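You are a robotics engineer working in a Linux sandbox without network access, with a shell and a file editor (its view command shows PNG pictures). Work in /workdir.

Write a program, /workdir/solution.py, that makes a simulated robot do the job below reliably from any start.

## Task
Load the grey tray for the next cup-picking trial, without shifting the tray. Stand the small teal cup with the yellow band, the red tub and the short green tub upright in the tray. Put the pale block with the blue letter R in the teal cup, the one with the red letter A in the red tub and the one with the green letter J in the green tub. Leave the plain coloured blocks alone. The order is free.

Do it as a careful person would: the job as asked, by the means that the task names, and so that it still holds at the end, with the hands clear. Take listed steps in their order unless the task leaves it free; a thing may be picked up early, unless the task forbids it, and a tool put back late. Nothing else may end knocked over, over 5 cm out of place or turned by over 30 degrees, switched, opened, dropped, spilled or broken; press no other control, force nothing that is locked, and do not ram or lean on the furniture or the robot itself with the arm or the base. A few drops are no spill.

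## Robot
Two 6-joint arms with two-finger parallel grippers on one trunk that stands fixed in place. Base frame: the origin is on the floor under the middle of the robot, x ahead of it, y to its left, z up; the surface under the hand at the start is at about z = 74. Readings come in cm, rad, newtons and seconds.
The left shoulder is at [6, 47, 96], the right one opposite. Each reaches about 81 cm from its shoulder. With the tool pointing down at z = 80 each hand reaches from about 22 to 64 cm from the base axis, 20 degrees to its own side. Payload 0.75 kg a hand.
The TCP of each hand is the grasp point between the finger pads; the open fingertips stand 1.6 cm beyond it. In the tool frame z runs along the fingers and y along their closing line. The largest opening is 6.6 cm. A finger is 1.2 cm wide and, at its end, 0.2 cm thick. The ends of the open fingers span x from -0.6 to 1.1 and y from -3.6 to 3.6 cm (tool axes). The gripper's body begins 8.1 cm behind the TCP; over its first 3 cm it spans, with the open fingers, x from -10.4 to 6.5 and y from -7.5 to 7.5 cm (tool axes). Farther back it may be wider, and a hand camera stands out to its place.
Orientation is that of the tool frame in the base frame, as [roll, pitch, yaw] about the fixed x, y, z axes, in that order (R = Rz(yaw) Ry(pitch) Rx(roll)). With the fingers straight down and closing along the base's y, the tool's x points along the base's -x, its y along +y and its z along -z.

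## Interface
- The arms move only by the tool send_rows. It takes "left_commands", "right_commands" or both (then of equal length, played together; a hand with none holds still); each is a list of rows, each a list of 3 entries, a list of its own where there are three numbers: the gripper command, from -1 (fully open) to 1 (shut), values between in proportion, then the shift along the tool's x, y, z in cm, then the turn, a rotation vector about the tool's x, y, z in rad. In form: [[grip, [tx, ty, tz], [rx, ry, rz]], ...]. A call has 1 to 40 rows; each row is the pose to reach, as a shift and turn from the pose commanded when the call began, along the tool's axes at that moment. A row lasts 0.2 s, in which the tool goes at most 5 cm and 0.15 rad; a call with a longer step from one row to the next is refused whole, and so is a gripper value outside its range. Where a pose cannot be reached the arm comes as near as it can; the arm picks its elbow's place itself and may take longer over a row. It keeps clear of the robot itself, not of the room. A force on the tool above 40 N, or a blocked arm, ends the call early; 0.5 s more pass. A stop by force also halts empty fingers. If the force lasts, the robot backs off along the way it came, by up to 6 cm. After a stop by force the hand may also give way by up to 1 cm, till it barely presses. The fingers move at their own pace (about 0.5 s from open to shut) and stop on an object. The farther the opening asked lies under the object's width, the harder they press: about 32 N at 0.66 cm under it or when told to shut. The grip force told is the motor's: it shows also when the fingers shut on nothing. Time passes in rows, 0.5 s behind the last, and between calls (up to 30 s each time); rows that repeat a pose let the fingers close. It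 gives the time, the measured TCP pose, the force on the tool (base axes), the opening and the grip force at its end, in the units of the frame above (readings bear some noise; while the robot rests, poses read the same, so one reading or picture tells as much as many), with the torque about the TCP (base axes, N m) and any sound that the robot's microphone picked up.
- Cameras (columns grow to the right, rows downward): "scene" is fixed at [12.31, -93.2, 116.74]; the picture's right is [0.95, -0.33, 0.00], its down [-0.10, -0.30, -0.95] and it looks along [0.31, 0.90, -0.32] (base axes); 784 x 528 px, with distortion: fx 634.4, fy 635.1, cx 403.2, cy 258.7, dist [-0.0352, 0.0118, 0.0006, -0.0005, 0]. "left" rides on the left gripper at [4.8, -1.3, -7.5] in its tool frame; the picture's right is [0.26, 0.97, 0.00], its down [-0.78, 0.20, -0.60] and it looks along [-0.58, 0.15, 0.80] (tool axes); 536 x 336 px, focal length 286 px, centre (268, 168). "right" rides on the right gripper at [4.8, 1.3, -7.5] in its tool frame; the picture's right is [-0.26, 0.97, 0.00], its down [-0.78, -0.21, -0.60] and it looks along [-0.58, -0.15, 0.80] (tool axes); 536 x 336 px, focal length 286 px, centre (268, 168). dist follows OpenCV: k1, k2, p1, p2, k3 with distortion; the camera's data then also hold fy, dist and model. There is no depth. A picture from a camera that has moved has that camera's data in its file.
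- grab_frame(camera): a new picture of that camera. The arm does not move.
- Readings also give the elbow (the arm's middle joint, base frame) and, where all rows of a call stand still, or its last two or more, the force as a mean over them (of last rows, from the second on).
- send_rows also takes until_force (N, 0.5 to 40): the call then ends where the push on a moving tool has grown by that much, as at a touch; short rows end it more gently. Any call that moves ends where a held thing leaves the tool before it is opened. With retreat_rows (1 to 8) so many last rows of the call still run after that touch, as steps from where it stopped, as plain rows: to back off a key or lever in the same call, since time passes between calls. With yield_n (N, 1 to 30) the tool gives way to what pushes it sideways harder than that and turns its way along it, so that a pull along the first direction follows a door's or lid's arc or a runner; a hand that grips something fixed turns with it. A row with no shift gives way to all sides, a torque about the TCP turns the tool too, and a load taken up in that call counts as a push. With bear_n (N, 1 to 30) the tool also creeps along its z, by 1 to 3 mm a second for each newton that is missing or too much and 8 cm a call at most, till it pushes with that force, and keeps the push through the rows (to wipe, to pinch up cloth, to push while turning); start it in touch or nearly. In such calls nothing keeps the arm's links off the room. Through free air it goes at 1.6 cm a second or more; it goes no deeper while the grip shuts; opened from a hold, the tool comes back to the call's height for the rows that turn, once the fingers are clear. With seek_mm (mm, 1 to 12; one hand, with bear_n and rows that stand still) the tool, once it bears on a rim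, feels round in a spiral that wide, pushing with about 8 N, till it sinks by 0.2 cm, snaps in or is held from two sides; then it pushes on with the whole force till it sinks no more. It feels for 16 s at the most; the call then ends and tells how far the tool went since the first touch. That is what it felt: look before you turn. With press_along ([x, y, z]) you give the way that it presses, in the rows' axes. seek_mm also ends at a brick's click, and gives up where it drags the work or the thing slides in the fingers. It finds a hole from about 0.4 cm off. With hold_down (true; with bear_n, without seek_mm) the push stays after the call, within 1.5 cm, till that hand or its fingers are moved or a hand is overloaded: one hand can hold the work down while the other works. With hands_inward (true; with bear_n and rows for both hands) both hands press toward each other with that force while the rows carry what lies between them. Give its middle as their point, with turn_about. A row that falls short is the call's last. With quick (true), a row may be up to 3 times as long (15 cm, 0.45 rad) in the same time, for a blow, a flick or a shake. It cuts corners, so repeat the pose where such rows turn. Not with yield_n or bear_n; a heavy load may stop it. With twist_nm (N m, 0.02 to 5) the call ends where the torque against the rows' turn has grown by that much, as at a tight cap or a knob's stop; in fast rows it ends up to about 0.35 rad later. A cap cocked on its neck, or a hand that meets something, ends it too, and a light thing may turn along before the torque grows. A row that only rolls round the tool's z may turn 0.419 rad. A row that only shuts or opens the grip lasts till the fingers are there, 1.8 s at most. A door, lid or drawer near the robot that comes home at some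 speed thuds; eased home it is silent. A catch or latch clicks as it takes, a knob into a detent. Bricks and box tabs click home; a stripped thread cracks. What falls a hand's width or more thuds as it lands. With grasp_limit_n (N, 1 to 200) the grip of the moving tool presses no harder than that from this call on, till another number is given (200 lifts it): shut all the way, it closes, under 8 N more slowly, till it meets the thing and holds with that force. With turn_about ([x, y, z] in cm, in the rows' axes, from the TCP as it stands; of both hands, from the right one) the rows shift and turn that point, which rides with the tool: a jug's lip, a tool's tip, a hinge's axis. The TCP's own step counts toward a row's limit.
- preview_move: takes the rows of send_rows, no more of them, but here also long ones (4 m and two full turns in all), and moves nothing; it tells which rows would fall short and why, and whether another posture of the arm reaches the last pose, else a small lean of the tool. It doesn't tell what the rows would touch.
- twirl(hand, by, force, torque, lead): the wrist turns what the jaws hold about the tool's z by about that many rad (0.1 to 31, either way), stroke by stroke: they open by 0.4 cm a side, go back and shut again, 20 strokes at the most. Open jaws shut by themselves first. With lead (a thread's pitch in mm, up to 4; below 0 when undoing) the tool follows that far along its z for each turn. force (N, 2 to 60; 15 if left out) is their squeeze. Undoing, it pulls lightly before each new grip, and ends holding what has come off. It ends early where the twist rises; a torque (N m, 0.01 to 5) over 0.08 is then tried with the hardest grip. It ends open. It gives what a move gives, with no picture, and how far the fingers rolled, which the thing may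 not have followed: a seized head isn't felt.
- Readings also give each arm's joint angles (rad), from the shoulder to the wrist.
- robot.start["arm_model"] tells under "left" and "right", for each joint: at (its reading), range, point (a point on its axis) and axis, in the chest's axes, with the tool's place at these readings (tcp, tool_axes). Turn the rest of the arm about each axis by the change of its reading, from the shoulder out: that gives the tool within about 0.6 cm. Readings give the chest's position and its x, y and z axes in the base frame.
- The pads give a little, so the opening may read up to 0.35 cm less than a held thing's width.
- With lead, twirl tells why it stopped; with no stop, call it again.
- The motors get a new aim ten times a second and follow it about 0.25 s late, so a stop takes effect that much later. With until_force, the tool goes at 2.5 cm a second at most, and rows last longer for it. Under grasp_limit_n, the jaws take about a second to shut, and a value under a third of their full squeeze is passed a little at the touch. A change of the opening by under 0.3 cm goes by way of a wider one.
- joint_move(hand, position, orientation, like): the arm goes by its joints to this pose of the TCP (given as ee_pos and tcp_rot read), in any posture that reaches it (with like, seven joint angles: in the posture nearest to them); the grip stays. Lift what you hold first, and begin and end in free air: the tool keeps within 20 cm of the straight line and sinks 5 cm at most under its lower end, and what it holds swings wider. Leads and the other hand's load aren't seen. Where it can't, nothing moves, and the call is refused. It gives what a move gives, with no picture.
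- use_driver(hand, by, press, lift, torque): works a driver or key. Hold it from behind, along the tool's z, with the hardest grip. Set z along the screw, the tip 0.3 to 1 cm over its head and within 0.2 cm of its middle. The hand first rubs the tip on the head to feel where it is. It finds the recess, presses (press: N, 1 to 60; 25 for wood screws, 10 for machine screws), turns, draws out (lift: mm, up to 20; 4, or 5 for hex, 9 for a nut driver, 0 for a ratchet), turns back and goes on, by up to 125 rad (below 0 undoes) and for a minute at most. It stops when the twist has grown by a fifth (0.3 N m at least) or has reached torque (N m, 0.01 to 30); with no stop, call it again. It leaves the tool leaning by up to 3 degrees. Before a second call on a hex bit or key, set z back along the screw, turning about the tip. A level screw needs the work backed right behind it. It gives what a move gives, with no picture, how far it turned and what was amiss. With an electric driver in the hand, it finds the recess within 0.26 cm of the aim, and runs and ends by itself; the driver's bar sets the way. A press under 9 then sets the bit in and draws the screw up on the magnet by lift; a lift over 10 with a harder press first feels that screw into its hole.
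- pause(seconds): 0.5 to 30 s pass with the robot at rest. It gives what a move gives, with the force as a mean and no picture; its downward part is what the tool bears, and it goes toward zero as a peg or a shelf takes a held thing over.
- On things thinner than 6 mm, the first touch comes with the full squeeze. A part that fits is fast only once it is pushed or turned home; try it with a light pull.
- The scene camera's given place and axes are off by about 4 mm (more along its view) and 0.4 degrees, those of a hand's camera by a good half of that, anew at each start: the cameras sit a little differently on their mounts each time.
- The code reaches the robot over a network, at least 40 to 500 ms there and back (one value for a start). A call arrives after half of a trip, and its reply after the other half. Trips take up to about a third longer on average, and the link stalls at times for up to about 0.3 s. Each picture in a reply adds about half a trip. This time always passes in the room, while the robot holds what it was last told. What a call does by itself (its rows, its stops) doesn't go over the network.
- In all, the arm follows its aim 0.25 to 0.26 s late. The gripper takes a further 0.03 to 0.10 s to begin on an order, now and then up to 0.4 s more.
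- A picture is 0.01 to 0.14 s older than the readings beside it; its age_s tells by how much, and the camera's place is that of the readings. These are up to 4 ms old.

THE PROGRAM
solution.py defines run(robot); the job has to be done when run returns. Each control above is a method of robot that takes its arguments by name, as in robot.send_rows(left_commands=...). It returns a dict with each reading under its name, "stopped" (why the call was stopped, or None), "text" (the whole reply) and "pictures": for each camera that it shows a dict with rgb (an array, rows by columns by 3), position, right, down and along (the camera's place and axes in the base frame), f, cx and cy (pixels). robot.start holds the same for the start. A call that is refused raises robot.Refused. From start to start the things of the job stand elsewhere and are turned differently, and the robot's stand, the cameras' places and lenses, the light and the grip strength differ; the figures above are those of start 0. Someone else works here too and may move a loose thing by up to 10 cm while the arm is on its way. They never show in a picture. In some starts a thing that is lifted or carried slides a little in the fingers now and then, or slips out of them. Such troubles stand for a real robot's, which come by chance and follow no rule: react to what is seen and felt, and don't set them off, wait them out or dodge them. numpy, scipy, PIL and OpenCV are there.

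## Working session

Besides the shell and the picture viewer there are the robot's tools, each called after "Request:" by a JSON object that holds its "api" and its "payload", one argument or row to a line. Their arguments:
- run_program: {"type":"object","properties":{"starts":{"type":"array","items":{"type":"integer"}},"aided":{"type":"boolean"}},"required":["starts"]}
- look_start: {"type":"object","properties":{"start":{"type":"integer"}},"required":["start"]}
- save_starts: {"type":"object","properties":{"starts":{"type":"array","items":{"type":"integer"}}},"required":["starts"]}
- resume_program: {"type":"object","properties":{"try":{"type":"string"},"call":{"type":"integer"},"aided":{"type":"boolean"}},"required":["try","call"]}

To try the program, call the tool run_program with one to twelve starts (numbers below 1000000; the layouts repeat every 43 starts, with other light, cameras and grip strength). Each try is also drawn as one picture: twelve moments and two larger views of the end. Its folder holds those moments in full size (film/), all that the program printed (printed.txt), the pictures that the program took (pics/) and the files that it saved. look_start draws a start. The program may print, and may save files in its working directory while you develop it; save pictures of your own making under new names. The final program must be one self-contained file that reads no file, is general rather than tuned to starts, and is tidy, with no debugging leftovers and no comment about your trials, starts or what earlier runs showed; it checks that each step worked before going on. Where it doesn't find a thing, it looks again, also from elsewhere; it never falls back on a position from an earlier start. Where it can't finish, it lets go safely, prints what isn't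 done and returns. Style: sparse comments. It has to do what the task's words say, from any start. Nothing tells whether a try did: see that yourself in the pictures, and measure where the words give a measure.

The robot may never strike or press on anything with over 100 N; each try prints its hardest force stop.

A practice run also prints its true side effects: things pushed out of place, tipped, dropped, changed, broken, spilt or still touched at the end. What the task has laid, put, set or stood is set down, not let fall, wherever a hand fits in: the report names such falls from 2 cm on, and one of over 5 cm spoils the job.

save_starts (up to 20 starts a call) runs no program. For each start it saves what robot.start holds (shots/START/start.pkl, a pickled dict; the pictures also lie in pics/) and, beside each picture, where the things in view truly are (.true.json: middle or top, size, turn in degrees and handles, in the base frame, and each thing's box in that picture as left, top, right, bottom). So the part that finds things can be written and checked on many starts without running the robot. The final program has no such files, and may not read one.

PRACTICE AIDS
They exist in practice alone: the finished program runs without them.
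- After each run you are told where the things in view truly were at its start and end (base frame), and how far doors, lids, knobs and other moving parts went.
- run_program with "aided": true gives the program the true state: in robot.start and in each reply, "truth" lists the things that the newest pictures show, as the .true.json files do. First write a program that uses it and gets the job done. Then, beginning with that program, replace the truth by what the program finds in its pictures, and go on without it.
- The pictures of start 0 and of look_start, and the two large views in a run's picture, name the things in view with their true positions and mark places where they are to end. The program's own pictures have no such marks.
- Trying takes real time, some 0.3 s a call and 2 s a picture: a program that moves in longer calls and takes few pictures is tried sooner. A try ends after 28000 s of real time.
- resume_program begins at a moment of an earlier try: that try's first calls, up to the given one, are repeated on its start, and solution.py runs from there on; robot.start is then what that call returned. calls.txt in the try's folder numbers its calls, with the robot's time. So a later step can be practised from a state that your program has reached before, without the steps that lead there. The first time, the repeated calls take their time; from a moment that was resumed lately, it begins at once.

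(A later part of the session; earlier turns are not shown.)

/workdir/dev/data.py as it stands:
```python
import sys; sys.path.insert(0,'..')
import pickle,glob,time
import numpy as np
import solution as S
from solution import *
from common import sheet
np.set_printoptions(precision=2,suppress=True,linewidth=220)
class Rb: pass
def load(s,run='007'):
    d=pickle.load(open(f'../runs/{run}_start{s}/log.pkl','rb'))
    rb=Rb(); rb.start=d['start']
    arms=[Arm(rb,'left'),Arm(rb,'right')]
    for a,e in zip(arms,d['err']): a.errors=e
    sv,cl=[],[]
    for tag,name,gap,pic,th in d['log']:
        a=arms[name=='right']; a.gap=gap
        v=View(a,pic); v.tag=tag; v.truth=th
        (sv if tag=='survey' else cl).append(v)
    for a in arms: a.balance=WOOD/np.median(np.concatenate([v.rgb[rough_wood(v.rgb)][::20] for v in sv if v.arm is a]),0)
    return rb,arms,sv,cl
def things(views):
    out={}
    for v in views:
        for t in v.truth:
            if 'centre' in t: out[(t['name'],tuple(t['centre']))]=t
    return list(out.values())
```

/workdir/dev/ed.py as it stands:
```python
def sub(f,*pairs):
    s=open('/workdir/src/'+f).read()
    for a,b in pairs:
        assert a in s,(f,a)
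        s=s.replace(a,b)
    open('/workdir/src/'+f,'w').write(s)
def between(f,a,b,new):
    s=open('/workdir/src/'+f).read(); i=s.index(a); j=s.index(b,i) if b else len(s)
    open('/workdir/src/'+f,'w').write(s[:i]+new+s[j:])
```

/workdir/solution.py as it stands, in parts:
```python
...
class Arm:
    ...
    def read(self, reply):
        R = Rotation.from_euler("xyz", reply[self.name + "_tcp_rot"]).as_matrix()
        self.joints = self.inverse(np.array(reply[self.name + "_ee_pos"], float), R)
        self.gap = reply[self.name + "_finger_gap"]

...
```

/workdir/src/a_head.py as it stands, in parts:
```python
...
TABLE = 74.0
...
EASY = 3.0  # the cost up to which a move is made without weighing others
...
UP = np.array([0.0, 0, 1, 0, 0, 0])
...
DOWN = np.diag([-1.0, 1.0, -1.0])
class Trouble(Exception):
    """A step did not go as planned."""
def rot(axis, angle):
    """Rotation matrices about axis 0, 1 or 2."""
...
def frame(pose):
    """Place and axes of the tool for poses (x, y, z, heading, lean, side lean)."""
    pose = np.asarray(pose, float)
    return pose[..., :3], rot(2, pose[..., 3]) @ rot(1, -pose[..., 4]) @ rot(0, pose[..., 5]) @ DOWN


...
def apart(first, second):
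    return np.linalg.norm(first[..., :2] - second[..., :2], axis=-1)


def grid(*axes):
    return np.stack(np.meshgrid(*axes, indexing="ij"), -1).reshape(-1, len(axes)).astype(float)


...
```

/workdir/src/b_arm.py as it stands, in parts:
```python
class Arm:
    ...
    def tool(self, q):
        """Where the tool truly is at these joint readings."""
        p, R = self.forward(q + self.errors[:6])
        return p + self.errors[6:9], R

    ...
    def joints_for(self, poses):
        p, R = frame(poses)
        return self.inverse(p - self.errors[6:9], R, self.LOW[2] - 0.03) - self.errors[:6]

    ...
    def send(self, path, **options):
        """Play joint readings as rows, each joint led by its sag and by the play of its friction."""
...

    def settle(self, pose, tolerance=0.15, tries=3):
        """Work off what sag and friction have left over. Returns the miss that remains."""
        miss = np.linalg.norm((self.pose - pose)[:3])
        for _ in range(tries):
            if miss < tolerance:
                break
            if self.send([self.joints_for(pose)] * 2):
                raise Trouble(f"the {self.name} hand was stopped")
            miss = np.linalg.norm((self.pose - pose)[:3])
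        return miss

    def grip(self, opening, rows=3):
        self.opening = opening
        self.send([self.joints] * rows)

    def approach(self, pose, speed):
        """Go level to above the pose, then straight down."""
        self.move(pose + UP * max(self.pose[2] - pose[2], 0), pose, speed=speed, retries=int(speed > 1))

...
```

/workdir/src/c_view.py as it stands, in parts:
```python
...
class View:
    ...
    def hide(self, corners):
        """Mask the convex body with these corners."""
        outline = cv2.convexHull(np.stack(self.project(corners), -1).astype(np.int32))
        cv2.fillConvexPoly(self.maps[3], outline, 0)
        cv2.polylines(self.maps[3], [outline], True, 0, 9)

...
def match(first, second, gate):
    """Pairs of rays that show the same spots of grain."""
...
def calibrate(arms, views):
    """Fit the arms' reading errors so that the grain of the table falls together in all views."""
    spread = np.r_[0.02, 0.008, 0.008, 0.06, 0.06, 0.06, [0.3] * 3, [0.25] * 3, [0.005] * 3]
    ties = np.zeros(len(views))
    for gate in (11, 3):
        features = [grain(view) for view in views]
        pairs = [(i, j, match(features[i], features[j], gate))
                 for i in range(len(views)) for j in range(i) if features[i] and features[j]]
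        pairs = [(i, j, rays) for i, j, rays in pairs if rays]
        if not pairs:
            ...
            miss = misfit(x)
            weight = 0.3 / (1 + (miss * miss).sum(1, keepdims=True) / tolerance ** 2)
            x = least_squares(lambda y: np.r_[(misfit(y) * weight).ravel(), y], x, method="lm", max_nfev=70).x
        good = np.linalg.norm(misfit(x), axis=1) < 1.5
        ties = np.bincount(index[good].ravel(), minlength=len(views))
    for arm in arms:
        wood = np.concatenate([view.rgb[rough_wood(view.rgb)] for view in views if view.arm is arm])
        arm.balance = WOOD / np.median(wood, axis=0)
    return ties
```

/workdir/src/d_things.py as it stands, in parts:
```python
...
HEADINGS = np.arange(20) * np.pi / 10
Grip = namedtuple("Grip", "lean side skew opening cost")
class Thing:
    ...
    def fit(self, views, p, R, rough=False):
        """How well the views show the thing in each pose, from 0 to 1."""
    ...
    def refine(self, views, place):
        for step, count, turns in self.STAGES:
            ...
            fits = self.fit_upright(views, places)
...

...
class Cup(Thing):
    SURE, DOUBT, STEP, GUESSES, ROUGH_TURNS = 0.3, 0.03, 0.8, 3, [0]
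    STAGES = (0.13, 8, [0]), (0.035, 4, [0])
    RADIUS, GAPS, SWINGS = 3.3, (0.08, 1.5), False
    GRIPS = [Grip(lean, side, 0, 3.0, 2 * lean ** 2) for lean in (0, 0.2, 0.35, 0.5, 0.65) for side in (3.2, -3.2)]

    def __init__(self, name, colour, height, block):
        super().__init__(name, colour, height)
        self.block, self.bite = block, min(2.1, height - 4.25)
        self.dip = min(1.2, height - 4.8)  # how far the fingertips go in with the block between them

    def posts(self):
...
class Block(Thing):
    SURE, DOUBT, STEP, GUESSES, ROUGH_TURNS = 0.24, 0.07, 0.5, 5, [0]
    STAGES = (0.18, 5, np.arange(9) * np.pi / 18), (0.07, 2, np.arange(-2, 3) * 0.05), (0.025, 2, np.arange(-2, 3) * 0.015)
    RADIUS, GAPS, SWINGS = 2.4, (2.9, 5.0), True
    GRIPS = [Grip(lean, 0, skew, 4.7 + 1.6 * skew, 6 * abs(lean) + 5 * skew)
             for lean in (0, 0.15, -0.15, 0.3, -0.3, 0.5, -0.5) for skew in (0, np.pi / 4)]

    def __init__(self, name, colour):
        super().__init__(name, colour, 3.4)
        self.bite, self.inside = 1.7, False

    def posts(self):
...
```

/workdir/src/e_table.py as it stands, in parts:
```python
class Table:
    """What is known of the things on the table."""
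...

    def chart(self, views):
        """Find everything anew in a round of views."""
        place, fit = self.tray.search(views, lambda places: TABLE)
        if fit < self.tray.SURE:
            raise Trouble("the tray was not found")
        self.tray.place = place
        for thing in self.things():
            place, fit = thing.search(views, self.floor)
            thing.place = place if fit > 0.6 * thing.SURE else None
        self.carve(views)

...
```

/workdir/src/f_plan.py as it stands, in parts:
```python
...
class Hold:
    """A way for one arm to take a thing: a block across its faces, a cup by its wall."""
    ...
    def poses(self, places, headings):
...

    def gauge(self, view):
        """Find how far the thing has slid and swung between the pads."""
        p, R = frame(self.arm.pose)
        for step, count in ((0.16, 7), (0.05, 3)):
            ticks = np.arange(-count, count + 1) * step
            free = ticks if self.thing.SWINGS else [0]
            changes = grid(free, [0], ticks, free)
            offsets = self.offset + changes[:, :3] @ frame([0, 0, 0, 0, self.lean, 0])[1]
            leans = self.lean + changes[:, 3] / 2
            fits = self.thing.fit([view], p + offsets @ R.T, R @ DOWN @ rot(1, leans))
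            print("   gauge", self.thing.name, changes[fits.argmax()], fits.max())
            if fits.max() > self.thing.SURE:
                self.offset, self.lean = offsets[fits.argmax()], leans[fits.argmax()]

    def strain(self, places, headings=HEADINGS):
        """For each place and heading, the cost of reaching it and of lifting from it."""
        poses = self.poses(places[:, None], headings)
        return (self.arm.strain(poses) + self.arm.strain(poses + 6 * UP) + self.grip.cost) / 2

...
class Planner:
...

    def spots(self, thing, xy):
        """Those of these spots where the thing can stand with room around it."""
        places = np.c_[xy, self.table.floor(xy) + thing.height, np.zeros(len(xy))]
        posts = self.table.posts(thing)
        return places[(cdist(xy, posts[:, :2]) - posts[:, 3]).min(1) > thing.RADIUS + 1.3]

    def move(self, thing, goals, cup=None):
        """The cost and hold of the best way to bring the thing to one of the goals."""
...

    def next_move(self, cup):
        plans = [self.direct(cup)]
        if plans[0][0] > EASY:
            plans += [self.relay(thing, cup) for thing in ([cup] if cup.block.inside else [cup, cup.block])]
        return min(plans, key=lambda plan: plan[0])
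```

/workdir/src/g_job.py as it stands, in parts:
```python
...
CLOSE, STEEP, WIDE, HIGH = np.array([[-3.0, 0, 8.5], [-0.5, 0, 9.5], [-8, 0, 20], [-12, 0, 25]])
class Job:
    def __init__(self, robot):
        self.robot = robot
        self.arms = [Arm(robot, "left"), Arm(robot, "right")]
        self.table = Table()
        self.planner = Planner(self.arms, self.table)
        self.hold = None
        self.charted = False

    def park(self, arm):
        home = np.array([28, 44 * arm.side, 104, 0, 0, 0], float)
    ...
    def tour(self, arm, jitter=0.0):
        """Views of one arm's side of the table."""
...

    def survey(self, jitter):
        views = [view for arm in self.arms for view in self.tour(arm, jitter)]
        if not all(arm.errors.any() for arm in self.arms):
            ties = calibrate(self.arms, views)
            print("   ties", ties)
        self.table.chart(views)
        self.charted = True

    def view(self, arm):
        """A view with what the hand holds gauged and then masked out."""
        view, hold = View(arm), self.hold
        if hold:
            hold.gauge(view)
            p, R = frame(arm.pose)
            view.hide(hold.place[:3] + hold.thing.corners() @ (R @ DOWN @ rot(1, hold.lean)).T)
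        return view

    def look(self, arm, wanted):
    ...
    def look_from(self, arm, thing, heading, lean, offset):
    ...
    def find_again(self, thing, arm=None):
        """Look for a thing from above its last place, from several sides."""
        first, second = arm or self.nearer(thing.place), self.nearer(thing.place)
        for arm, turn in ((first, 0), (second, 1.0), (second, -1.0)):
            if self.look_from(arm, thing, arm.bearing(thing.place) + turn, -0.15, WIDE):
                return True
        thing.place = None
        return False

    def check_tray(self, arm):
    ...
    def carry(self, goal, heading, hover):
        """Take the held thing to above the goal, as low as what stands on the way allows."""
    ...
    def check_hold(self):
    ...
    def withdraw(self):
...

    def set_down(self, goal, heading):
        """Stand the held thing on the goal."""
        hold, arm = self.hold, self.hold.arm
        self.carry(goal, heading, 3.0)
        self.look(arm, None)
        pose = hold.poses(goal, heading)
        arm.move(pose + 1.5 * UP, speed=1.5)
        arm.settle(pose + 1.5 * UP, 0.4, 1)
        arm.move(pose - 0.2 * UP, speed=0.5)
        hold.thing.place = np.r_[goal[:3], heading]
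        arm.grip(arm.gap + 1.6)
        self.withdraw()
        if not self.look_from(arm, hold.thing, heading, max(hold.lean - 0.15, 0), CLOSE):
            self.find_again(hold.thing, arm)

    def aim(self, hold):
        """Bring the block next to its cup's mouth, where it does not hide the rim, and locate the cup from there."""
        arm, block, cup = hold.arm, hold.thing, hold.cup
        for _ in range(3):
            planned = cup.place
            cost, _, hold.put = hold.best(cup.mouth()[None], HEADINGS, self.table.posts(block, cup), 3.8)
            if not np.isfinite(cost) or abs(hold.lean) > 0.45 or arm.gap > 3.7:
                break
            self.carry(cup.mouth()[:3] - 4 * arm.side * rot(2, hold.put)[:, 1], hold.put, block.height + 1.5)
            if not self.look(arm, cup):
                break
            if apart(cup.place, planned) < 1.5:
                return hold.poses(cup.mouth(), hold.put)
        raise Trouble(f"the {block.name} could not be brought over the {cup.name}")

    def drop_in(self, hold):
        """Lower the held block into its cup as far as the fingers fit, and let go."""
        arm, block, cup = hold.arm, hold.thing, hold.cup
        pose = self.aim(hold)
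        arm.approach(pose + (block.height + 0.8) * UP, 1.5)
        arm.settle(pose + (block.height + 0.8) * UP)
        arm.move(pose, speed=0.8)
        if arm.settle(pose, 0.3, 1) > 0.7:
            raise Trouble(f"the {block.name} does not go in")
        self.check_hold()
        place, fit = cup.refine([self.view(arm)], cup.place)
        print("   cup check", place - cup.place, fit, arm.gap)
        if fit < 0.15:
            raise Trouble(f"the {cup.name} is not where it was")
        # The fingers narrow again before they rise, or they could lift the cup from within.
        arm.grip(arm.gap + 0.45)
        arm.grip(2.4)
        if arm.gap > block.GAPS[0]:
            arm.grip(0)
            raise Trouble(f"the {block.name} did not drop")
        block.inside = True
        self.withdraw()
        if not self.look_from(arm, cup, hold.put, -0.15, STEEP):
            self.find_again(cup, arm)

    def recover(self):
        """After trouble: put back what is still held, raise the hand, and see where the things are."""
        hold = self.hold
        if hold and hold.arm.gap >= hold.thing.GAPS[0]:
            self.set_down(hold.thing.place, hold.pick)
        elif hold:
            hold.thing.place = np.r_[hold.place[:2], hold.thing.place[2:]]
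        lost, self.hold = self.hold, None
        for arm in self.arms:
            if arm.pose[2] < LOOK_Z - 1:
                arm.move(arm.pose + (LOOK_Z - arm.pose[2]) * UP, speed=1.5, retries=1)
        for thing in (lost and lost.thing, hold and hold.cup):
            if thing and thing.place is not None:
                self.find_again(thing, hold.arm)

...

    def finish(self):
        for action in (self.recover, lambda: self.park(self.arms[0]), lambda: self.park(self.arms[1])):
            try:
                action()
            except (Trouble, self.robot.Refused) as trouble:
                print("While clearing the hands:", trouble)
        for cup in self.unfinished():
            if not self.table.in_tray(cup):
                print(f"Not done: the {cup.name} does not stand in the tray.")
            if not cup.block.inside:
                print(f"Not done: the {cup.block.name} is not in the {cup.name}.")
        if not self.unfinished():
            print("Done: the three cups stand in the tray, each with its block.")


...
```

```bash
cd /workdir/dev; cat > e28.py <<'E'
from data import *
import os
rows=[]
for d in sorted(os.listdir('../runs')):
    run,s=d.split('_start')
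    if run not in('013','014','015') or not os.path.exists(f'../runs/{d}/log.pkl'): continue
    rb,arms,sv,cl=load(s,run)
    calls=pickle.load(open(f'../runs/{d}/log.pkl','rb'))['calls']
    for k,v in enumerate(cl):
        if not 2.9<v.gap<3.45 or not v.truth: continue
        p,R=v.arm.tool(v.joints)
        c=[t for t in v.truth if t['name']=='letter block' and 'centre' in t]
        if not c: continue
        t=min(c,key=lambda t:np.linalg.norm(t['centre']-p))
        if np.linalg.norm(t['centre']-p)>3.5: continue
        h,pitch,side=Rotation.from_matrix(R@DOWN).as_euler('ZYX'); lean=-pitch
        if t.get('tilt',0)>6: continue
        best=None
        for col in('red','green','blue'):
            b=Block('b',col); hold=Hold(v.arm,b,Grip(lean,0,0,4.7,0))
            ch=grid([0],np.arange(-4,5)*0.07,np.arange(-10,25)*0.07)
            off=hold.offset+ch@frame([0,0,0,0,lean,0])[1]*[1,1,1]
            f=b.fit([v],p+off@R.T,np.broadcast_to(R@DOWN@rot(1,lean),(len(off),3,3)))
            if best is None or f.max()>best[0]: best=(f.max(),ch[f.argmax()],(p+off[f.argmax()]@R.T),f[ch[:,1]==0].max(),ch[ch[:,1]==0][f[ch[:,1]==0].argmax()])
        err=best[2][2]-(t['centre'][2]+1.7)
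        rows.append((err,best[0],best[1][1],best[3]))
        print(d,k+len(sv),f'lean {lean:.2f} fit {best[0]:.2f} change',best[1],f'z err {err:.2f} | y fixed {best[3]:.2f}',best[4])
r=np.array(rows); print(len(r),r.mean(0),r.std(0),r.min(0),r.max(0))
E
python e28.py > /tmp/e28.txt; tail -1 /tmp/e28.txt; awk '{for(i=1;i<=NF;i++) if($i=="err" && ($(i+1)>0.35||$(i+1)<-0.35)) print}' /tmp/e28.txt | head -40; grep start47 /tmp/e28.txt
```

```text
118 [ 0.07  0.65 -0.02  0.61] [0.34 0.17 0.08 0.19] [-0.4   0.05 -0.28  0.03] [1.73 0.79 0.14 0.79]
013_start14 38 lean 0.01 fit 0.12 change [ 0.   0.  -0.7] z err 0.54 | y fixed 0.12 [ 0.   0.  -0.7]
013_start14 39 lean -0.01 fit 0.22 change [ 0.   0.  -0.7] z err 0.60 | y fixed 0.22 [ 0.   0.  -0.7]
014_start12 36 lean 0.00 fit 0.63 change [0.   0.   0.63] z err 0.45 | y fixed 0.63 [0.   0.   0.63]
014_start17 36 lean -0.14 fit 0.46 change [ 0.   0.  -0.7] z err 0.46 | y fixed 0.46 [ 0.   0.  -0.7]
014_start17 37 lean -0.09 fit 0.45 change [ 0.    0.   -0.63] z err 0.49 | y fixed 0.45 [ 0.    0.   -0.63]
015_start16 36 lean -0.30 fit 0.79 change [ 0.   -0.07 -0.28] z err -0.40 | y fixed 0.78 [ 0.    0.   -0.14]
015_start16 37 lean -0.23 fit 0.68 change [ 0.   -0.07 -0.28] z err -0.38 | y fixed 0.57 [ 0.    0.   -0.28]
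015_start44 17 lean 0.09 fit 0.36 change [ 0.    0.07 -0.21] z err -0.36 | y fixed 0.30 [ 0.    0.   -0.28]
015_start44 36 lean -0.29 fit 0.72 change [ 0.   -0.07 -0.14] z err -0.37 | y fixed 0.62 [0. 0. 0.]
015_start47 45 lean 0.08 fit 0.25 change [ 0.   -0.21 -0.42] z err 1.14 | y fixed 0.15 [ 0.    0.   -0.35]
015_start47 46 lean 0.54 fit 0.08 change [ 0.   -0.07 -0.7 ] z err 1.08 | y fixed 0.03 [ 0.   0.  -0.7]
015_start47 47 lean 0.78 fit 0.07 change [ 0.   -0.21 -0.07] z err 1.73 | y fixed 0.05 [ 0.    0.   -0.07]
015_start47 48 lean 0.78 fit 0.05 change [ 0.   -0.28 -0.07] z err 1.71 | y fixed 0.05 [0. 0. 0.]
015_start47 49 lean 0.80 fit 0.06 change [ 0.    0.07 -0.21] z err 1.52 | y fixed 0.04 [ 0.    0.   -0.21]
015_start47 16 lean -0.01 fit 0.70 change [ 0.    0.   -0.14] z err -0.22 | y fixed 0.70 [ 0.    0.   -0.14]
015_start47 26 lean 0.15 fit 0.61 change [ 0.   -0.14  0.14] z err 0.13 | y fixed 0.33 [0.   0.   0.14]
015_start47 28 lean 0.10 fit 0.39 change [ 0.   -0.14  0.  ] z err 0.01 | y fixed 0.20 [0. 0. 0.]
015_start47 33 lean -0.15 fit 0.70 change [ 0.   -0.14 -0.14] z err -0.13 | y fixed 0.42 [ 0.    0.   -0.14]
015_start47 43 lean -0.00 fit 0.77 change [ 0.   -0.14  0.21] z err 0.12 | y fixed 0.41 [0.   0.   0.14]
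015_start47 45 lean 0.08 fit 0.25 change [ 0.   -0.21 -0.42] z err 1.14 | y fixed 0.15 [ 0.    0.   -0.35]
015_start47 46 lean 0.54 fit 0.08 change [ 0.   -0.07 -0.7 ] z err 1.08 | y fixed 0.03 [ 0.   0.  -0.7]
015_start47 47 lean 0.78 fit 0.07 change [ 0.   -0.21 -0.07] z err 1.73 | y fixed 0.05 [ 0.    0.   -0.07]
015_start47 48 lean 0.78 fit 0.05 change [ 0.   -0.28 -0.07] z err 1.71 | y fixed 0.05 [0. 0. 0.]
015_start47 49 lean 0.80 fit 0.06 change [ 0.    0.07 -0.21] z err 1.52 | y fixed 0.04 [ 0.    0.   -0.21]
```

```bash
cd /workdir; sed -n 242,300p runs/015_start47/trace.txt | grep -v gauge | cut -c1-210
```

```text
 287.8 r n 8 [ 32.57 -15.59  80.11] gap 3.28 F[ -6.1 -11.   28. ]  green bea [32.2, -15.6, 76.8] y-163.0 t0 | letter bl [32.8, -15.2, 76.7] y-64.0 t2
 288.9 r n 2 [ 32.56 -15.48  80.13] gap 3.28 F[ 1.1 -0.4  1.7] stopped in row 2 (right hand): the force on the tool passed its limit at 43 N (the readings are from after the stop); the commanded pose is now the
>> Trying again: the right hand was stopped
 290.6 r n 5 [ 32.5  -15.53  82.13] gap 3.28 F[ 0.7  0.  -9.4]  green bea [32.3, -15.4, 76.8] y-162.0 t0 | letter bl [32.8, -15.2, 78.8] y-63.0 t4
       settle [0.06 0.12 0.44] -> [0.06 0.12 0.44]
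 292.0 r n 4 [ 32.04 -16.13  82.17] gap 3.28 F[ 7.1 10.8 -8.1]  letter bl [32.3, -15.8, 78.8] y-64.0 t4
       picture 46 
       saw by the way green tub [ 34.17 -27.3   79.6    0.  ] [ 32.7  -15.26  79.6    0.  ]
 294.2 r n 6 [ 31.9  -15.44  80.84] gap 3.28 F[ 1.7 -0.5 18.3]  letter bl [32.8, -15.2, 77.5] y-63.0 t7
 295.3 r n 2 [ 31.93 -15.4   80.82] gap 3.28 F[-3.4 -5.9 34.5]  
       settle [0.41 0.48 1.38] -> [0.44 0.51 1.36]
 296.5 r n10 [ 31.98 -15.28  80.85] gap 3.28 F[-2.3  0.5 -0.2] stopped in row 4 (right hand): the force on the tool passed its limit at 40 N (the readings are from after the stop); the commanded pose is now the
>> Trying again: the right hand was stopped: stopped in row 4 (right hand): the force on the tool passed its limit at 40 N (the readings are from after the stop); the commanded pose is now the measured one
 298.4 r n 6 [ 32.17 -15.35  85.36] gap 3.28 F[-1.2  1.  -9.8]  green bea [32.5, -15.3, 76.8] y-163.0 t0 | letter bl [33.0, -15.0, 82.0] y-63.0 t4
       settle [0.1  0.17 0.34] -> [0.1  0.17 0.34]
 299.8 r n 4 [ 31.63 -15.98  85.46] gap 3.28 F[ 6.  10.2 -7.5]  letter bl [32.4, -15.6, 82.0] y-63.0 t4
       picture 47 
 302.4 r n 8 [ 31.95 -15.26  80.89] gap 3.28 F[ -7.7 -11.6  19.8]  
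 303.5 r n 2 [ 32.   -15.19  80.88] gap 3.28 F[-4.4 -6.1 35.1]  
       settle [0.46 0.66 1.43] -> [0.51 0.72 1.42]
 304.8 r n10 [ 32.04 -15.12  80.92] gap 3.28 F[-0.1 -0.1  2.1] stopped in row 4 (right hand): the force on the tool passed its limit at 40 N (the readings are from after the stop); the commanded pose is now the
>> Trying again: the right hand was stopped: stopped in row 4 (right hand): the force on the tool passed its limit at 40 N (the readings are from after the stop); the commanded pose is now the measured one
 306.7 r n 6 [ 32.15 -15.28  85.35] gap 3.28 F[-0.8  1.4 -9.8]  
       settle [0.01 0.09 0.33] -> [0.01 0.09 0.33]
 308.2 r n 4 [ 31.64 -15.99  85.41] gap 3.28 F[ 7.2 10.  -7.9]  
       picture 48 
 310.6 r n 7 [ 31.21 -15.86  81.18] gap 3.28 F[-2.7 -4.1 20.8]  green bea [32.5, -15.5, 76.8] y-161.0 t0 | letter bl [32.2, -15.6, 77.8] y-63.0 t7
 311.8 r n 2 [ 31.23 -15.83  81.16] gap 3.28 F[-0.8 -8.7 34.8]  
       settle [0.51 0.43 1.41] -> [0.53 0.46 1.39]
 312.9 r n10 [ 31.26 -15.71  81.19] gap 3.28 F[-1.9  1.4 -0.9] stopped in row 3 (right hand): the force on the tool passed its limit at 40 N (the readings are from after the stop); the commanded pose is now the
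>> Trying again: the right hand was stopped: stopped in row 3 (right hand): the force on the tool passed its limit at 40 N (the readings are from after the stop); the commanded pose is now the measured one
 314.8 r n 6 [ 31.46 -15.79  85.62] gap 3.28 F[ -2.7   0.8 -10.4]  letter bl [32.3, -15.4, 82.2] y-64.0 t5
       settle [0.1  0.14 0.28] -> [0.1  0.14 0.28]
 316.2 r n 4 [ 30.83 -16.35  85.65] gap 3.28 F[  4.7   8.8 -10.7]  letter bl [31.7, -16.0, 82.3] y-64.0 t5
       picture 49 
 318.4 r n 9 [ 30.63 -16.05  82.44] gap 3.28 F[ 1.  -0.8  8.6]  green bea [32.8, -15.5, 76.8] y-162.0 t0 | letter bl [32.9, -15.5, 79.8] y-63.0 t29
>> Trying again: row 1 steps farther than a row can; nothing moved
 320.4 r n 6 [ 30.26 -16.36  86.77] gap 3.28 F[  4.7   6.  -14. ]  letter bl [32.8, -15.7, 84.6] y-63.0 t38
       settle [-0.11 -0.18 -0.18] -> [-0.11 -0.18 -0.18]
 321.9 r n 4 [ 30.48 -16.19  86.78] gap 3.28 F[-4.3 -4.6  9.5]  letter bl [33.1, -15.5, 84.6] y-64.0 t39
       picture 50 
 323.4 r n 8 [ 30.3  -16.35  84.76] gap 3.28 F[-1.4 -3.9  9.7]  letter bl [32.9, -15.7, 82.7] y-63.0 t39
 324.3 r n 2 [ 30.31 -16.32  84.75] gap 3.28 F[-0.5 -2.7 10.1]  
       settle [0.42 0.02 4.18] -> [0.43 0.05 4.17]
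 325.4 r n15 [ 30.31 -16.3   84.76] gap 3.28 F[ 0.2 -3.3  9.9]  
 326.8 r n 3 [ 30.31 -16.28  84.76] gap 4.88 F[ 0.4 -0.2  4.1]  letter bl [32.8, -15.7, 77.4] y-55.0 t49
 328.9 r n 7 [ 30.31 -16.46  89.02] gap 4.88 F[  2.9   6.6 -15.4]  
 331.5 r n10 [ 22.89 -20.87  86.31] gap 6.59 F[-2.   1.1  6.1]  
       picture 51 
```

```bash
cd /workdir; grep -h ties runs/01[345]*/trace.txt | cut -c1-120; python - <<'E'
import re,glob,numpy as np
r=[]
for f in glob.glob('runs/01[45]*/trace.txt'):
    for l in open(f):
        m=re.match(r'\s+settle \[(.*)\] -> \[(.*)\]',l)
        if m: r.append((np.linalg.norm(np.array(m.group(1).split(),float)),np.linalg.norm(np.array(m.group(2).split(),float)),f,l.strip()))
a=np.array([x[:2] for x in r]); print(len(a),np.percentile(a,[50,90,97,99],axis=0))
for x in sorted(r)[::-1][:16]: print(x[2][5:17],x[3])
E
```

```text
>>    ties [388 382 218 512 265 419 431 250 240 332 434 125 470 450]
>>    ties [413 317  42 403 199 421 368 283 242 284 482 172 450 378]
>>    ties [413 361 217 506 345 442 489 239 240 338 466 150 461 437]
>>    ties [508 389 163 460 398 651 522 373 285 424 537 425 599 406]
>>    ties [457 375  63 515 382 560 419 317 252 391 513 138 543 485]
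>>    ties [461 456 159 521 354 517 498 364 180 348 577  96 541 446]
>>    ties [412 342 205 497 326 366 458 236 208 270 493 130 455 336]
>>    ties [354 380 111 385 256 479 395 352 265 409 449 262 497 372]
>>    ties [399 334   4 425 224 448 399 255 222 278 377 133 375 371]
>>    ties [401 354 207 502 206 516 466 388 338 389 552 270 569 462]
>>    ties [454 446 149 523 355 504 485 359 241 381 571 169 559 444]
>>    ties [415 342 108 417 334 423 428 297 210 254 365 215 384 318]
>>    ties [402 393  90 461 289 511 400 316 240 375 449 188 464 376]
>>    ties [399 350 210 474 240 461 458 305 253 380 531 157 567 449]
>>    ties [447 404 185 486 191 466 469 347 292 386 572 249 519 413]
>>    ties [441 377  48 474 404 477 478 278 158 225 557 157 478 364]
>>    ties [359 324 199 485 217 394 449 295 252 305 416 198 443 394]
>>    ties [434 365 144 468 308 455 439 265 211 320 522 122 395 348]
>>    ties [425 347  37 454 210 417 380 252 203 300 471  70 452 398]
>>    ties [374 367 150 463 230 381 399 322 228 331 439 227 566 391]
471 [[0.21908902 0.15066519]
 [0.71624018 0.36891733]
 [1.06134919 0.50219375]
 [1.44980635 0.56855165]]
015_start47/ settle [0.42 0.02 4.18] -> [0.43 0.05 4.17]
015_start47/ settle [0.46 0.66 1.43] -> [0.51 0.72 1.42]
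015_start47/ settle [0.51 0.43 1.41] -> [0.53 0.46 1.39]
015_start47/ settle [0.41 0.48 1.38] -> [0.44 0.51 1.36]
015_start51/ settle [-0.06 -0.15 -1.47] -> [0.06 0.07 0.42]
015_start53/ settle [-0.24 -0.22 -1.4 ] -> [-0.03 -0.06 -0.01]
015_start51/ settle [-0.29 -0.01 -1.25] -> [0.05 0.   0.04]
014_start19/ settle [0.22 0.05 1.25] -> [ 0.13 -0.06  0.02]
015_start45/ settle [-0.19  0.16 -1.23] -> [0.07 0.04 0.09]
015_start46/ settle [-0.14 -0.02 -1.24] -> [-0.04 -0.06  0.06]
014_start19/ settle [-0.2  -0.31 -1.08] -> [ 0.01 -0.05 -0.02]
014_start19/ settle [ 0.15 -0.06  1.1 ] -> [-0.06  0.13 -0.34]
014_start19/ settle [-0.08 -0.12 -1.1 ] -> [0.09 0.17 0.46]
014_start9/t settle [-0.31  0.26 -1.03] -> [-0.02 -0.12  0.03]
015_start53/ settle [ 0.03  0.17 -1.05] -> [ 0.17 -0.08  0.38]
015_start53/ settle [-0.23 -0.04 -1.01] -> [0.01 0.04 0.15]
```

```bash
cd /workdir/dev; cat ed.py; cat > /tmp/p1.py <<'E'
import sys; sys.path.insert(0,'/workdir/dev')
from ed import *
import os; os.chdir('/workdir/dev')
s=open('../src/f_plan.py').read()
a=s.index('    def gauge(self, view):'); b=s.index('    def strain(self, places')
s=s[:a]+'''    def gauge(self, view):
        """Find how far the thing has slid down between the pads."""
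        p, R = frame(self.arm.pose)
        upright = DOWN @ rot(1, self.lean)
        offsets = self.offset + grid([0], np.arange(-4, 5) * 0.07, np.arange(-26, 8) * 0.07) @ upright.T
        fits = self.thing.fit([view], p + offsets @ R.T, np.tile(R @ upright, (len(offsets), 1, 1)))
        print("   gauge", self.thing.name, offsets[fits.argmax()] - self.offset, fits.max())
        if fits.max() > self.thing.SURE:
            self.offset = offsets[fits.argmax()]

'''+s[b:]
open('../src/f_plan.py','w').write(s)
E
python /tmp/p1.py; python - <<'E'
import sys; sys.path.insert(0,'/workdir')
from solution import *
for l in (0,0.3):
    print(frame([0,0,0,0,l,0])[1].round(2)); print((DOWN@rot(1,l)).T.round(2))
E
```

```text
def sub(f,*pairs):
    s=open('/workdir/src/'+f).read()
    for a,b in pairs:
        assert a in s,(f,a)
        s=s.replace(a,b)
    open('/workdir/src/'+f,'w').write(s)
def between(f,a,b,new):
    s=open('/workdir/src/'+f).read(); i=s.index(a); j=s.index(b,i) if b else len(s)
    open('/workdir/src/'+f,'w').write(s[:i]+new+s[j:])
[[-1.  0.  0.]
 [ 0.  1.  0.]
 [ 0.  0. -1.]]
[[-1.  0.  0.]
 [ 0.  1.  0.]
 [ 0.  0. -1.]]
[[-0.96  0.    0.3 ]
 [ 0.    1.    0.  ]
 [-0.3   0.   -0.96]]
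[[-0.96  0.    0.3 ]
 [ 0.    1.    0.  ]
 [-0.3   0.   -0.96]]
```

```bash
cd /workdir/dev; cat > /tmp/p2.py <<'E'
import sys; sys.path.insert(0,'/workdir/dev')
from ed import *
sub('d_things.py',('RADIUS, GAPS, SWINGS = 3.3, (0.08, 1.5), False','RADIUS, GAPS = 3.3, (0.08, 1.5)'),('RADIUS, GAPS, SWINGS = 2.4, (2.9, 5.0), True','RADIUS, GAPS = 2.4, (2.9, 5.0)'))
between('b_arm.py','    def settle(','    def grip(','''    def settle(self, pose, tolerance=0.15, tries=3):
        """Work off what sag and friction have left over. Returns the miss that remains."""
        miss = np.linalg.norm((self.pose - pose)[:3])
        for _ in range(tries):
            if not tolerance < miss < 1.7:
                break
            stopped = self.send([self.joints_for(pose)] * 2)
            miss = np.inf if stopped else np.linalg.norm((self.pose - pose)[:3])
        return miss

''')
sub('c_view.py',('''    return ties
''','''    return min(np.median([count for count, view in zip(ties, views) if view.arm is arm]) for arm in arms) > 60
'''),('''"""Fit the arms' reading errors so that the grain of the table falls together in all views."""''','''"""Fit the arms' reading errors so that the table's grain falls together in all views. Returns whether it does."""'''))
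sub('e_table.py',('''    def chart(self, views):''','''    def shun(self, place):
        self.clutter = np.r_[self.clutter, [[*place[:2], TABLE, 0.5]]]

    def chart(self, views):'''))
sub('f_plan.py',('''    def next_move(self, cup):''','''    def way_back(self, hold):
        """A free spot for the held thing, near to where it came from, and the heading there."""
        origin = hold.thing.place
        spots = self.spots(hold.thing, np.r_[[origin[:2]], self.table.bare])
        spots = spots[np.argsort(apart(spots, origin))]
        for count in (1, 12, len(spots)) if len(spots) else ():
            cost, goal, heading = hold.best(spots[:count], HEADINGS, self.table.posts(hold.thing), hold.grip.opening)
            if cost < 2 * EASY:
                return goal, heading
        return origin, hold.pick

    def next_move(self, cup):'''))
between('g_job.py','    def survey(','    def view(','''    def survey(self, jitter):
        views = [view for arm in self.arms for view in self.tour(arm, jitter)]
        if not self.calibrated:
            self.calibrated = calibrate(self.arms, self.first_views + views) or bool(self.first_views)
            self.first_views = views
        if not self.calibrated:
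            raise Trouble("the views do not fit together")
        self.table.chart(views)
        self.charted = True

''')
sub('g_job.py',('''        self.charted = False

    def park''','''        self.calibrated = self.charted = False
        self.first_views = []

    def park'''),
('''        thing.place = None
        return False
''','''        thing.place, self.charted = None, False
        return False
'''),
('''            view.hide(hold.place''','''            view.hide(hold.place'''))
between('g_job.py','    def set_down(','    def aim(','''    def set_down(self, goal, heading):
        """Stand the held thing on the goal."""
        hold, arm, thing = self.hold, self.hold.arm, self.hold.thing
        try:
            self.carry(goal, heading, 3.0)
            self.look(arm, None)
            if not len(self.planner.spots(thing, goal[None, :2], 0.5)):
                raise Trouble(f"the spot for the {thing.name} is taken")
            pose = hold.poses(goal, heading)
            arm.move(pose + 1.5 * UP, speed=1.5)
            if arm.settle(pose + 1.5 * UP, 0.4, 1) > 0.9:
                raise Trouble(f"the {thing.name} does not get down")
            arm.move(pose - 0.2 * UP, speed=0.5)
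        except Trouble:
            self.table.shun(goal)
            raise
        thing.place = np.r_[goal[:3], heading]
        arm.grip(arm.gap + 1.6)
        self.withdraw()
        if not self.look_from(arm, thing, heading, max(hold.lean - 0.15, 0), CLOSE):
            self.find_again(thing, arm)

''')
sub('f_plan.py',('def spots(self, thing, xy):','def spots(self, thing, xy, room=1.3):'),('> thing.RADIUS + 1.3]','> thing.RADIUS + room]'))
between('g_job.py','    def drop_in(','    def recover(','''    def drop_in(self, hold):
        """Lower the held block into its cup as far as the fingers fit, and let go."""
        arm, block, cup = hold.arm, hold.thing, hold.cup
        pose = self.aim(hold)
        above = pose + (block.height + 0.8) * UP
        arm.approach(above, 1.5)
        if arm.settle(above) > 0.7:
            raise Trouble(f"the {block.name} does not get over the {cup.name}")
        arm.move(pose, speed=0.8)
        if arm.settle(pose, 0.3, 1) > 0.7:
            raise Trouble(f"the {block.name} does not go in")
        self.check_hold()
        place, fit = cup.refine([self.view(arm)], cup.place)
        print("   cup check", place - cup.place, fit, arm.gap)
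        if fit < 0.15:
            raise Trouble(f"the {cup.name} is not where it was")
        self.release_inside(arm, block)
        block.inside = True
        self.withdraw()
        if not self.look_from(arm, cup, hold.put, -0.15, STEEP):
            self.find_again(cup, arm)

    def release_inside(self, arm, block):
        """The fingers narrow again before they leave the cup, or they could lift it from within."""
        for attempt in range(3):
            arm.grip(arm.gap + 0.45)
            if attempt:
                arm.move(arm.pose + 0.6 * UP, speed=0.5)
            arm.grip(2.4)
            if arm.gap < block.GAPS[0]:
                return
        arm.grip(0)
        raise Trouble(f"the {block.name} did not drop")

''')
sub('g_job.py',('self.set_down(hold.thing.place, hold.pick)','self.set_down(*self.planner.way_back(hold))'),
(''' or abs(hold.lean) > 0.45 or arm.gap > 3.7''',''' or arm.gap > 3.7'''),
('''    def finish(self):
        for action in (self.recover, lambda''','''    def let_go(self):
        """Lower what is still held until it rests, and open the hand."""
        if self.hold:
            arm = self.hold.arm
            while self.hold.place[2] - self.hold.thing.height > TABLE:
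                lower = arm.pose - UP
                arm.move(lower, speed=0.5)
                if arm.pose[2] - lower[2] > 0.7:
                    break
            self.hold.thing.place = None
            arm.grip(arm.gap + 1.6)
            self.withdraw()

    def finish(self):
        for action in (self.recover, self.let_go, lambda'''))
E
python /tmp/p2.py; ./build.sh ../dev/dbg.py; python -c "
import sys; sys.path.insert(0,'/workdir'); import solution"; grep -n "cups" /tmp/e28.txt | head -2
cat > e29.py <<'E'
from data import *
import os
rows=[]
for d in sorted(os.listdir('../runs')):
    run,s=d.split('_start')
    if run not in('013','014','015') or not os.path.exists(f'../runs/{d}/log.pkl'): continue
    rb,arms,sv,cl=load(s,run)
    for k,v in enumerate(cl):
        if not 0.08<v.gap<1.3 or not v.truth: continue
        p,R=v.arm.tool(v.joints)
        c=[t for t in v.truth if ('tub' in t['name'] or 'cup' in t['name']) and 'centre' in t]
        if not c: continue
        t=min(c,key=lambda t:np.linalg.norm(t['centre']-p))
        h,pitch,side=Rotation.from_matrix(R@DOWN).as_euler('ZYX'); lean=-pitch
        cup=[c for c in Table().cups if c.colour==('red' if 'red' in t['name'] else 'green' if 'green' in t['name'] else 'teal')][0]
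        sd=np.sign(((t['centre']-p)@R)[1])*3.2
        hold=Hold(v.arm,cup,Grip(lean,sd,0,3,0)); v.arm.joints=v.joints; o=hold.offset.copy()
        import io,contextlib
        buf=io.StringIO()
        S.print=lambda *a:print(*a,file=buf)
        hold.gauge(v)
        print(d,k+len(sv),f'lean {lean:.2f} tilt',t.get('tilt'),buf.getvalue().strip(),'z err',round(hold.place[2]-t['centre'][2]-cup.height/2,2))
E
python e29.py > /tmp/e29.txt; wc -l /tmp/e29.txt; cut -c1-130 /tmp/e29.txt | head -70
```

```text
85 /tmp/e29.txt
013_start11 22 lean 0.52 tilt 8 gauge red tub [-0.24 -0.14 -0.43] 0.32143430270684875 z err 0.0
013_start11 32 lean 0.02 tilt 2 gauge teal cup [-0.01  0.21 -0.49] 0.6641791038289555 z err 0.13
013_start11 42 lean 0.36 tilt 1 gauge green tub [-0.05  0.21 -0.13] 0.7511372853964489 z err 0.11
013_start14 24 lean 0.21 tilt 1 gauge red tub [-0.03 -0.07 -0.14] 0.623672665331409 z err -0.07
013_start14 34 lean 0.22 tilt 1 gauge teal cup [-0.02  0.07 -0.07] 0.6161056924654456 z err -0.06
013_start14 44 lean 0.51 tilt 1 gauge green tub [-0.03 -0.07 -0.06] 0.5465608122663789 z err 0.03
014_start11 22 lean 0.52 tilt 6 gauge red tub [-0.24 -0.28 -0.43] 0.3299563333987901 z err 0.16
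014_start11 32 lean 0.01 tilt 1 gauge teal cup [-0.    0.28 -0.07] 0.7547089336622053 z err 0.1
014_start11 42 lean 0.22 tilt 1 gauge green tub [-0.01 -0.07 -0.07] 0.6116106887956778 z err -0.01
014_start12 22 lean 0.52 tilt 3 gauge red tub [ 0.07 -0.14  0.12] 0.4282290074167279 z err -0.13
014_start12 32 lean 0.21 tilt 1 gauge teal cup [-0.03  0.07 -0.14] 0.6598229955400209 z err -0.05
014_start12 42 lean 0.51 tilt 2 gauge green tub [-0.03  0.   -0.06] 0.5025163979787804 z err -0.23
014_start15 22 lean 0.51 tilt 2 gauge red tub [ 0.   -0.14  0.  ] 0.46842960058254773 z err -0.06
014_start15 32 lean 0.01 tilt 0 gauge teal cup [ 0.   -0.07  0.07] 0.7278204430495678 z err -0.05
014_start15 42 lean 0.21 tilt 1 gauge green tub [-0.07 -0.14 -0.34] 0.7018323435685756 z err 0.19
014_start16 23 lean 0.36 tilt 1 gauge red tub [0.02 0.07 0.07] 0.5767701768758705 z err -0.12
014_start16 33 lean 0.01 tilt 1 gauge teal cup [0.   0.   0.14] 0.7280291705985299 z err -0.02
014_start16 37 lean 0.00 tilt 1 gauge green tub [-0.   -0.14 -0.07] 0.6883229053898444 z err 0.07
014_start16 41 lean -0.00 tilt 1 gauge green tub [ 0.   -0.14 -0.14] 0.709879280320706 z err 0.01
014_start16 45 lean 0.00 tilt 1 gauge green tub [-0.    0.14 -0.21] 0.7684017267580401 z err 0.06
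014_start16 49 lean 0.00 tilt 1 gauge green tub [ 0.   -0.07  0.  ] 0.6649983445839599 z err -0.13
014_start16 53 lean 0.00 tilt 1 gauge green tub [-0.    0.14 -0.07] 0.7626318874322702 z err 0.06
014_start16 57 lean -0.00 tilt 1 gauge green tub [ 0.    0.14 -0.21] 0.7685890280012185 z err 0.08
014_start16 61 lean 0.01 tilt 1 gauge green tub [-0.    0.14 -0.14] 0.7331476318580412 z err 0.18
014_start16 65 lean -0.00 tilt 1 gauge green tub [0.   0.07 0.  ] 0.7774601749045963 z err -0.0
014_start16 69 lean 0.00 tilt 1 gauge green tub [-0.    0.14 -0.28] 0.7679153638875704 z err 0.12
014_start16 73 lean 0.00 tilt 1 gauge green tub [-0.    0.14 -0.21] 0.733836295834208 z err 0.08
014_start16 77 lean -0.00 tilt 0 gauge green tub [ 0.    0.14 -0.28] 0.7726682591563004 z err 0.13
014_start16 81 lean 0.00 tilt 0 gauge green tub [-0.    0.07 -0.07] 0.7289840006626201 z err 0.0
014_start16 85 lean 0.00 tilt 0 gauge green tub [-0.    0.14 -0.21] 0.7611520538373846 z err 0.09
014_start16 89 lean -0.00 tilt 0 gauge green tub [ 0.    0.07 -0.14] 0.7727175299977513 z err -0.02
014_start16 93 lean 0.00 tilt 1 gauge green tub [-0.    0.14 -0.14] 0.7769984652070938 z err 0.16
014_start16 97 lean -0.00 tilt 1 gauge green tub [0.   0.07 0.  ] 0.7937354723330838 z err 0.07
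014_start16 101 lean -0.00 tilt 1 gauge green tub [ 0.    0.14 -0.21] 0.8117786251354822 z err 0.13
014_start16 105 lean -0.01 tilt 1 gauge green tub [ 0.    0.07 -0.14] 0.7914852407295669 z err 0.02
014_start16 109 lean 0.01 tilt 1 gauge green tub [-0.    0.07 -0.14] 0.7864321808476014 z err -0.03
014_start16 113 lean 0.00 tilt 1 gauge green tub [-0.    0.07 -0.14] 0.7472258858036425 z err 0.01
014_start16 117 lean -0.00 tilt 0 gauge green tub [ 0.   -0.14 -0.21] 0.7067771607659492 z err 0.15
014_start16 121 lean -0.00 tilt 1 gauge green tub [ 0.   -0.14 -0.21] 0.7481356321604052 z err 0.09
014_start16 125 lean 0.00 tilt 1 gauge green tub [-0.   -0.21 -0.14] 0.7269355768418925 z err 0.12
014_start16 129 lean 0.01 tilt 1 gauge green tub [-0.   -0.14 -0.28] 0.7574430112354679 z err 0.06
014_start16 133 lean -0.00 tilt 1 gauge green tub [ 0.   -0.14 -0.14] 0.7179281334162831 z err 0.07
014_start16 137 lean -0.00 tilt 1 gauge green tub [ 0.   -0.14 -0.07] 0.7388947801114865 z err 0.09
014_start17 22 lean 0.66 tilt 8 gauge red tub [-0.3   0.07 -0.39] 0.2441879560251166 z err -0.48
014_start17 32 lean 0.01 tilt 2 gauge teal cup [ 0.   -0.14  0.07] 0.5407626745129329 z err -0.13
014_start17 42 lean 0.21 tilt 1 gauge green tub [-0.01  0.21 -0.07] 0.5622321214265652 z err -0.17
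014_start18 22 lean 0.21 tilt 0 gauge red tub [-0.03  0.07 -0.14] 0.7210328318728225 z err 0.06
014_start18 32 lean 0.01 tilt 1 gauge teal cup [0.   0.07 0.28] 0.6094660399987777 z err -0.34
014_start18 42 lean 0.01 tilt 2 gauge green tub [-0.   -0.14 -0.28] 0.4525118336121487 z err 0.09
014_start19 22 lean 0.36 tilt 5 gauge red tub [-0.1  -0.21 -0.26] 0.3081133060358351 z err -0.06
014_start19 32 lean 0.01 tilt 1 gauge teal cup [-0.01 -0.07 -0.42] 0.7588424035401203 z err 0.1
014_start19 42 lean 0.01 tilt 1 gauge green tub [-0.   -0.14 -0.35] 0.5489662530280894 z err 0.32
014_start9 22 lean 0.22 tilt 1 gauge red tub [0.03 0.07 0.14] 0.6635398790904924 z err -0.23
014_start9 32 lean 0.01 tilt 2 gauge teal cup [0.   0.14 0.56] 0.47930408484367865 z err -0.35
014_start9 43 lean 0.35 tilt 0 gauge green tub [ 0.02 -0.07  0.07] 0.7964186479177261 z err -0.13
015_start16 22 lean 0.01 tilt 1 gauge teal cup [-0.    0.   -0.07] 0.7402983811126188 z err -0.12
015_start16 32 lean 0.36 tilt 1 gauge red tub [ 0.02 -0.07  0.07] 0.5020772347669398 z err -0.18
015_start16 42 lean 0.01 tilt 0 gauge green tub [ 0.   -0.14  0.14] 0.6605599010542947 z err 0.11
015_start44 22 lean 0.21 tilt 1 gauge red tub [-0.03  0.14 -0.14] 0.7284918521694778 z err 0.17
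015_start44 32 lean 0.01 tilt 2 gauge teal cup [-0.    0.07 -0.14] 0.7432382859994625 z err -0.05
015_start44 42 lean 0.01 tilt 3 gauge green tub [-0.01  0.21 -0.49] 0.5431071283028743 z err 0.4
015_start45 22 lean 0.66 tilt 3 gauge red tub [0.17 0.   0.22] 0.3815541446383186 z err -0.28
015_start45 32 lean 0.00 tilt 1 gauge teal cup [-0.   -0.07 -0.28] 0.7776814149709004 z err 0.08
015_start45 42 lean 0.00 tilt 0 gauge green tub [-0.    0.07 -0.14] 0.7309460794400584 z err 0.01
015_start46 22 lean 0.66 tilt 3 gauge red tub [ 0.09 -0.21  0.11] 0.3044787653797617 z err -0.22
015_start46 32 lean 0.20 tilt 1 gauge teal cup [-0.06  0.21 -0.27] 0.690057180058446 z err 0.27
015_start46 42 lean 0.21 tilt 1 gauge green tub [-0.06 -0.21 -0.27] 0.7128749963277231 z err 0.1
015_start47 22 lean 0.37 tilt 3 gauge red tub [-0.05 -0.14 -0.13] 0.591802425079522 z err -0.07
015_start47 39 lean 0.01 tilt 2 gauge teal cup [-0.   -0.14 -0.07] 0.5735460892223011 z err -0.15
015_start47 59 lean 0.36 tilt 1 gauge green tub [-0.02 -0.21 -0.07] 0.7689985359818501 z err -0.05
```

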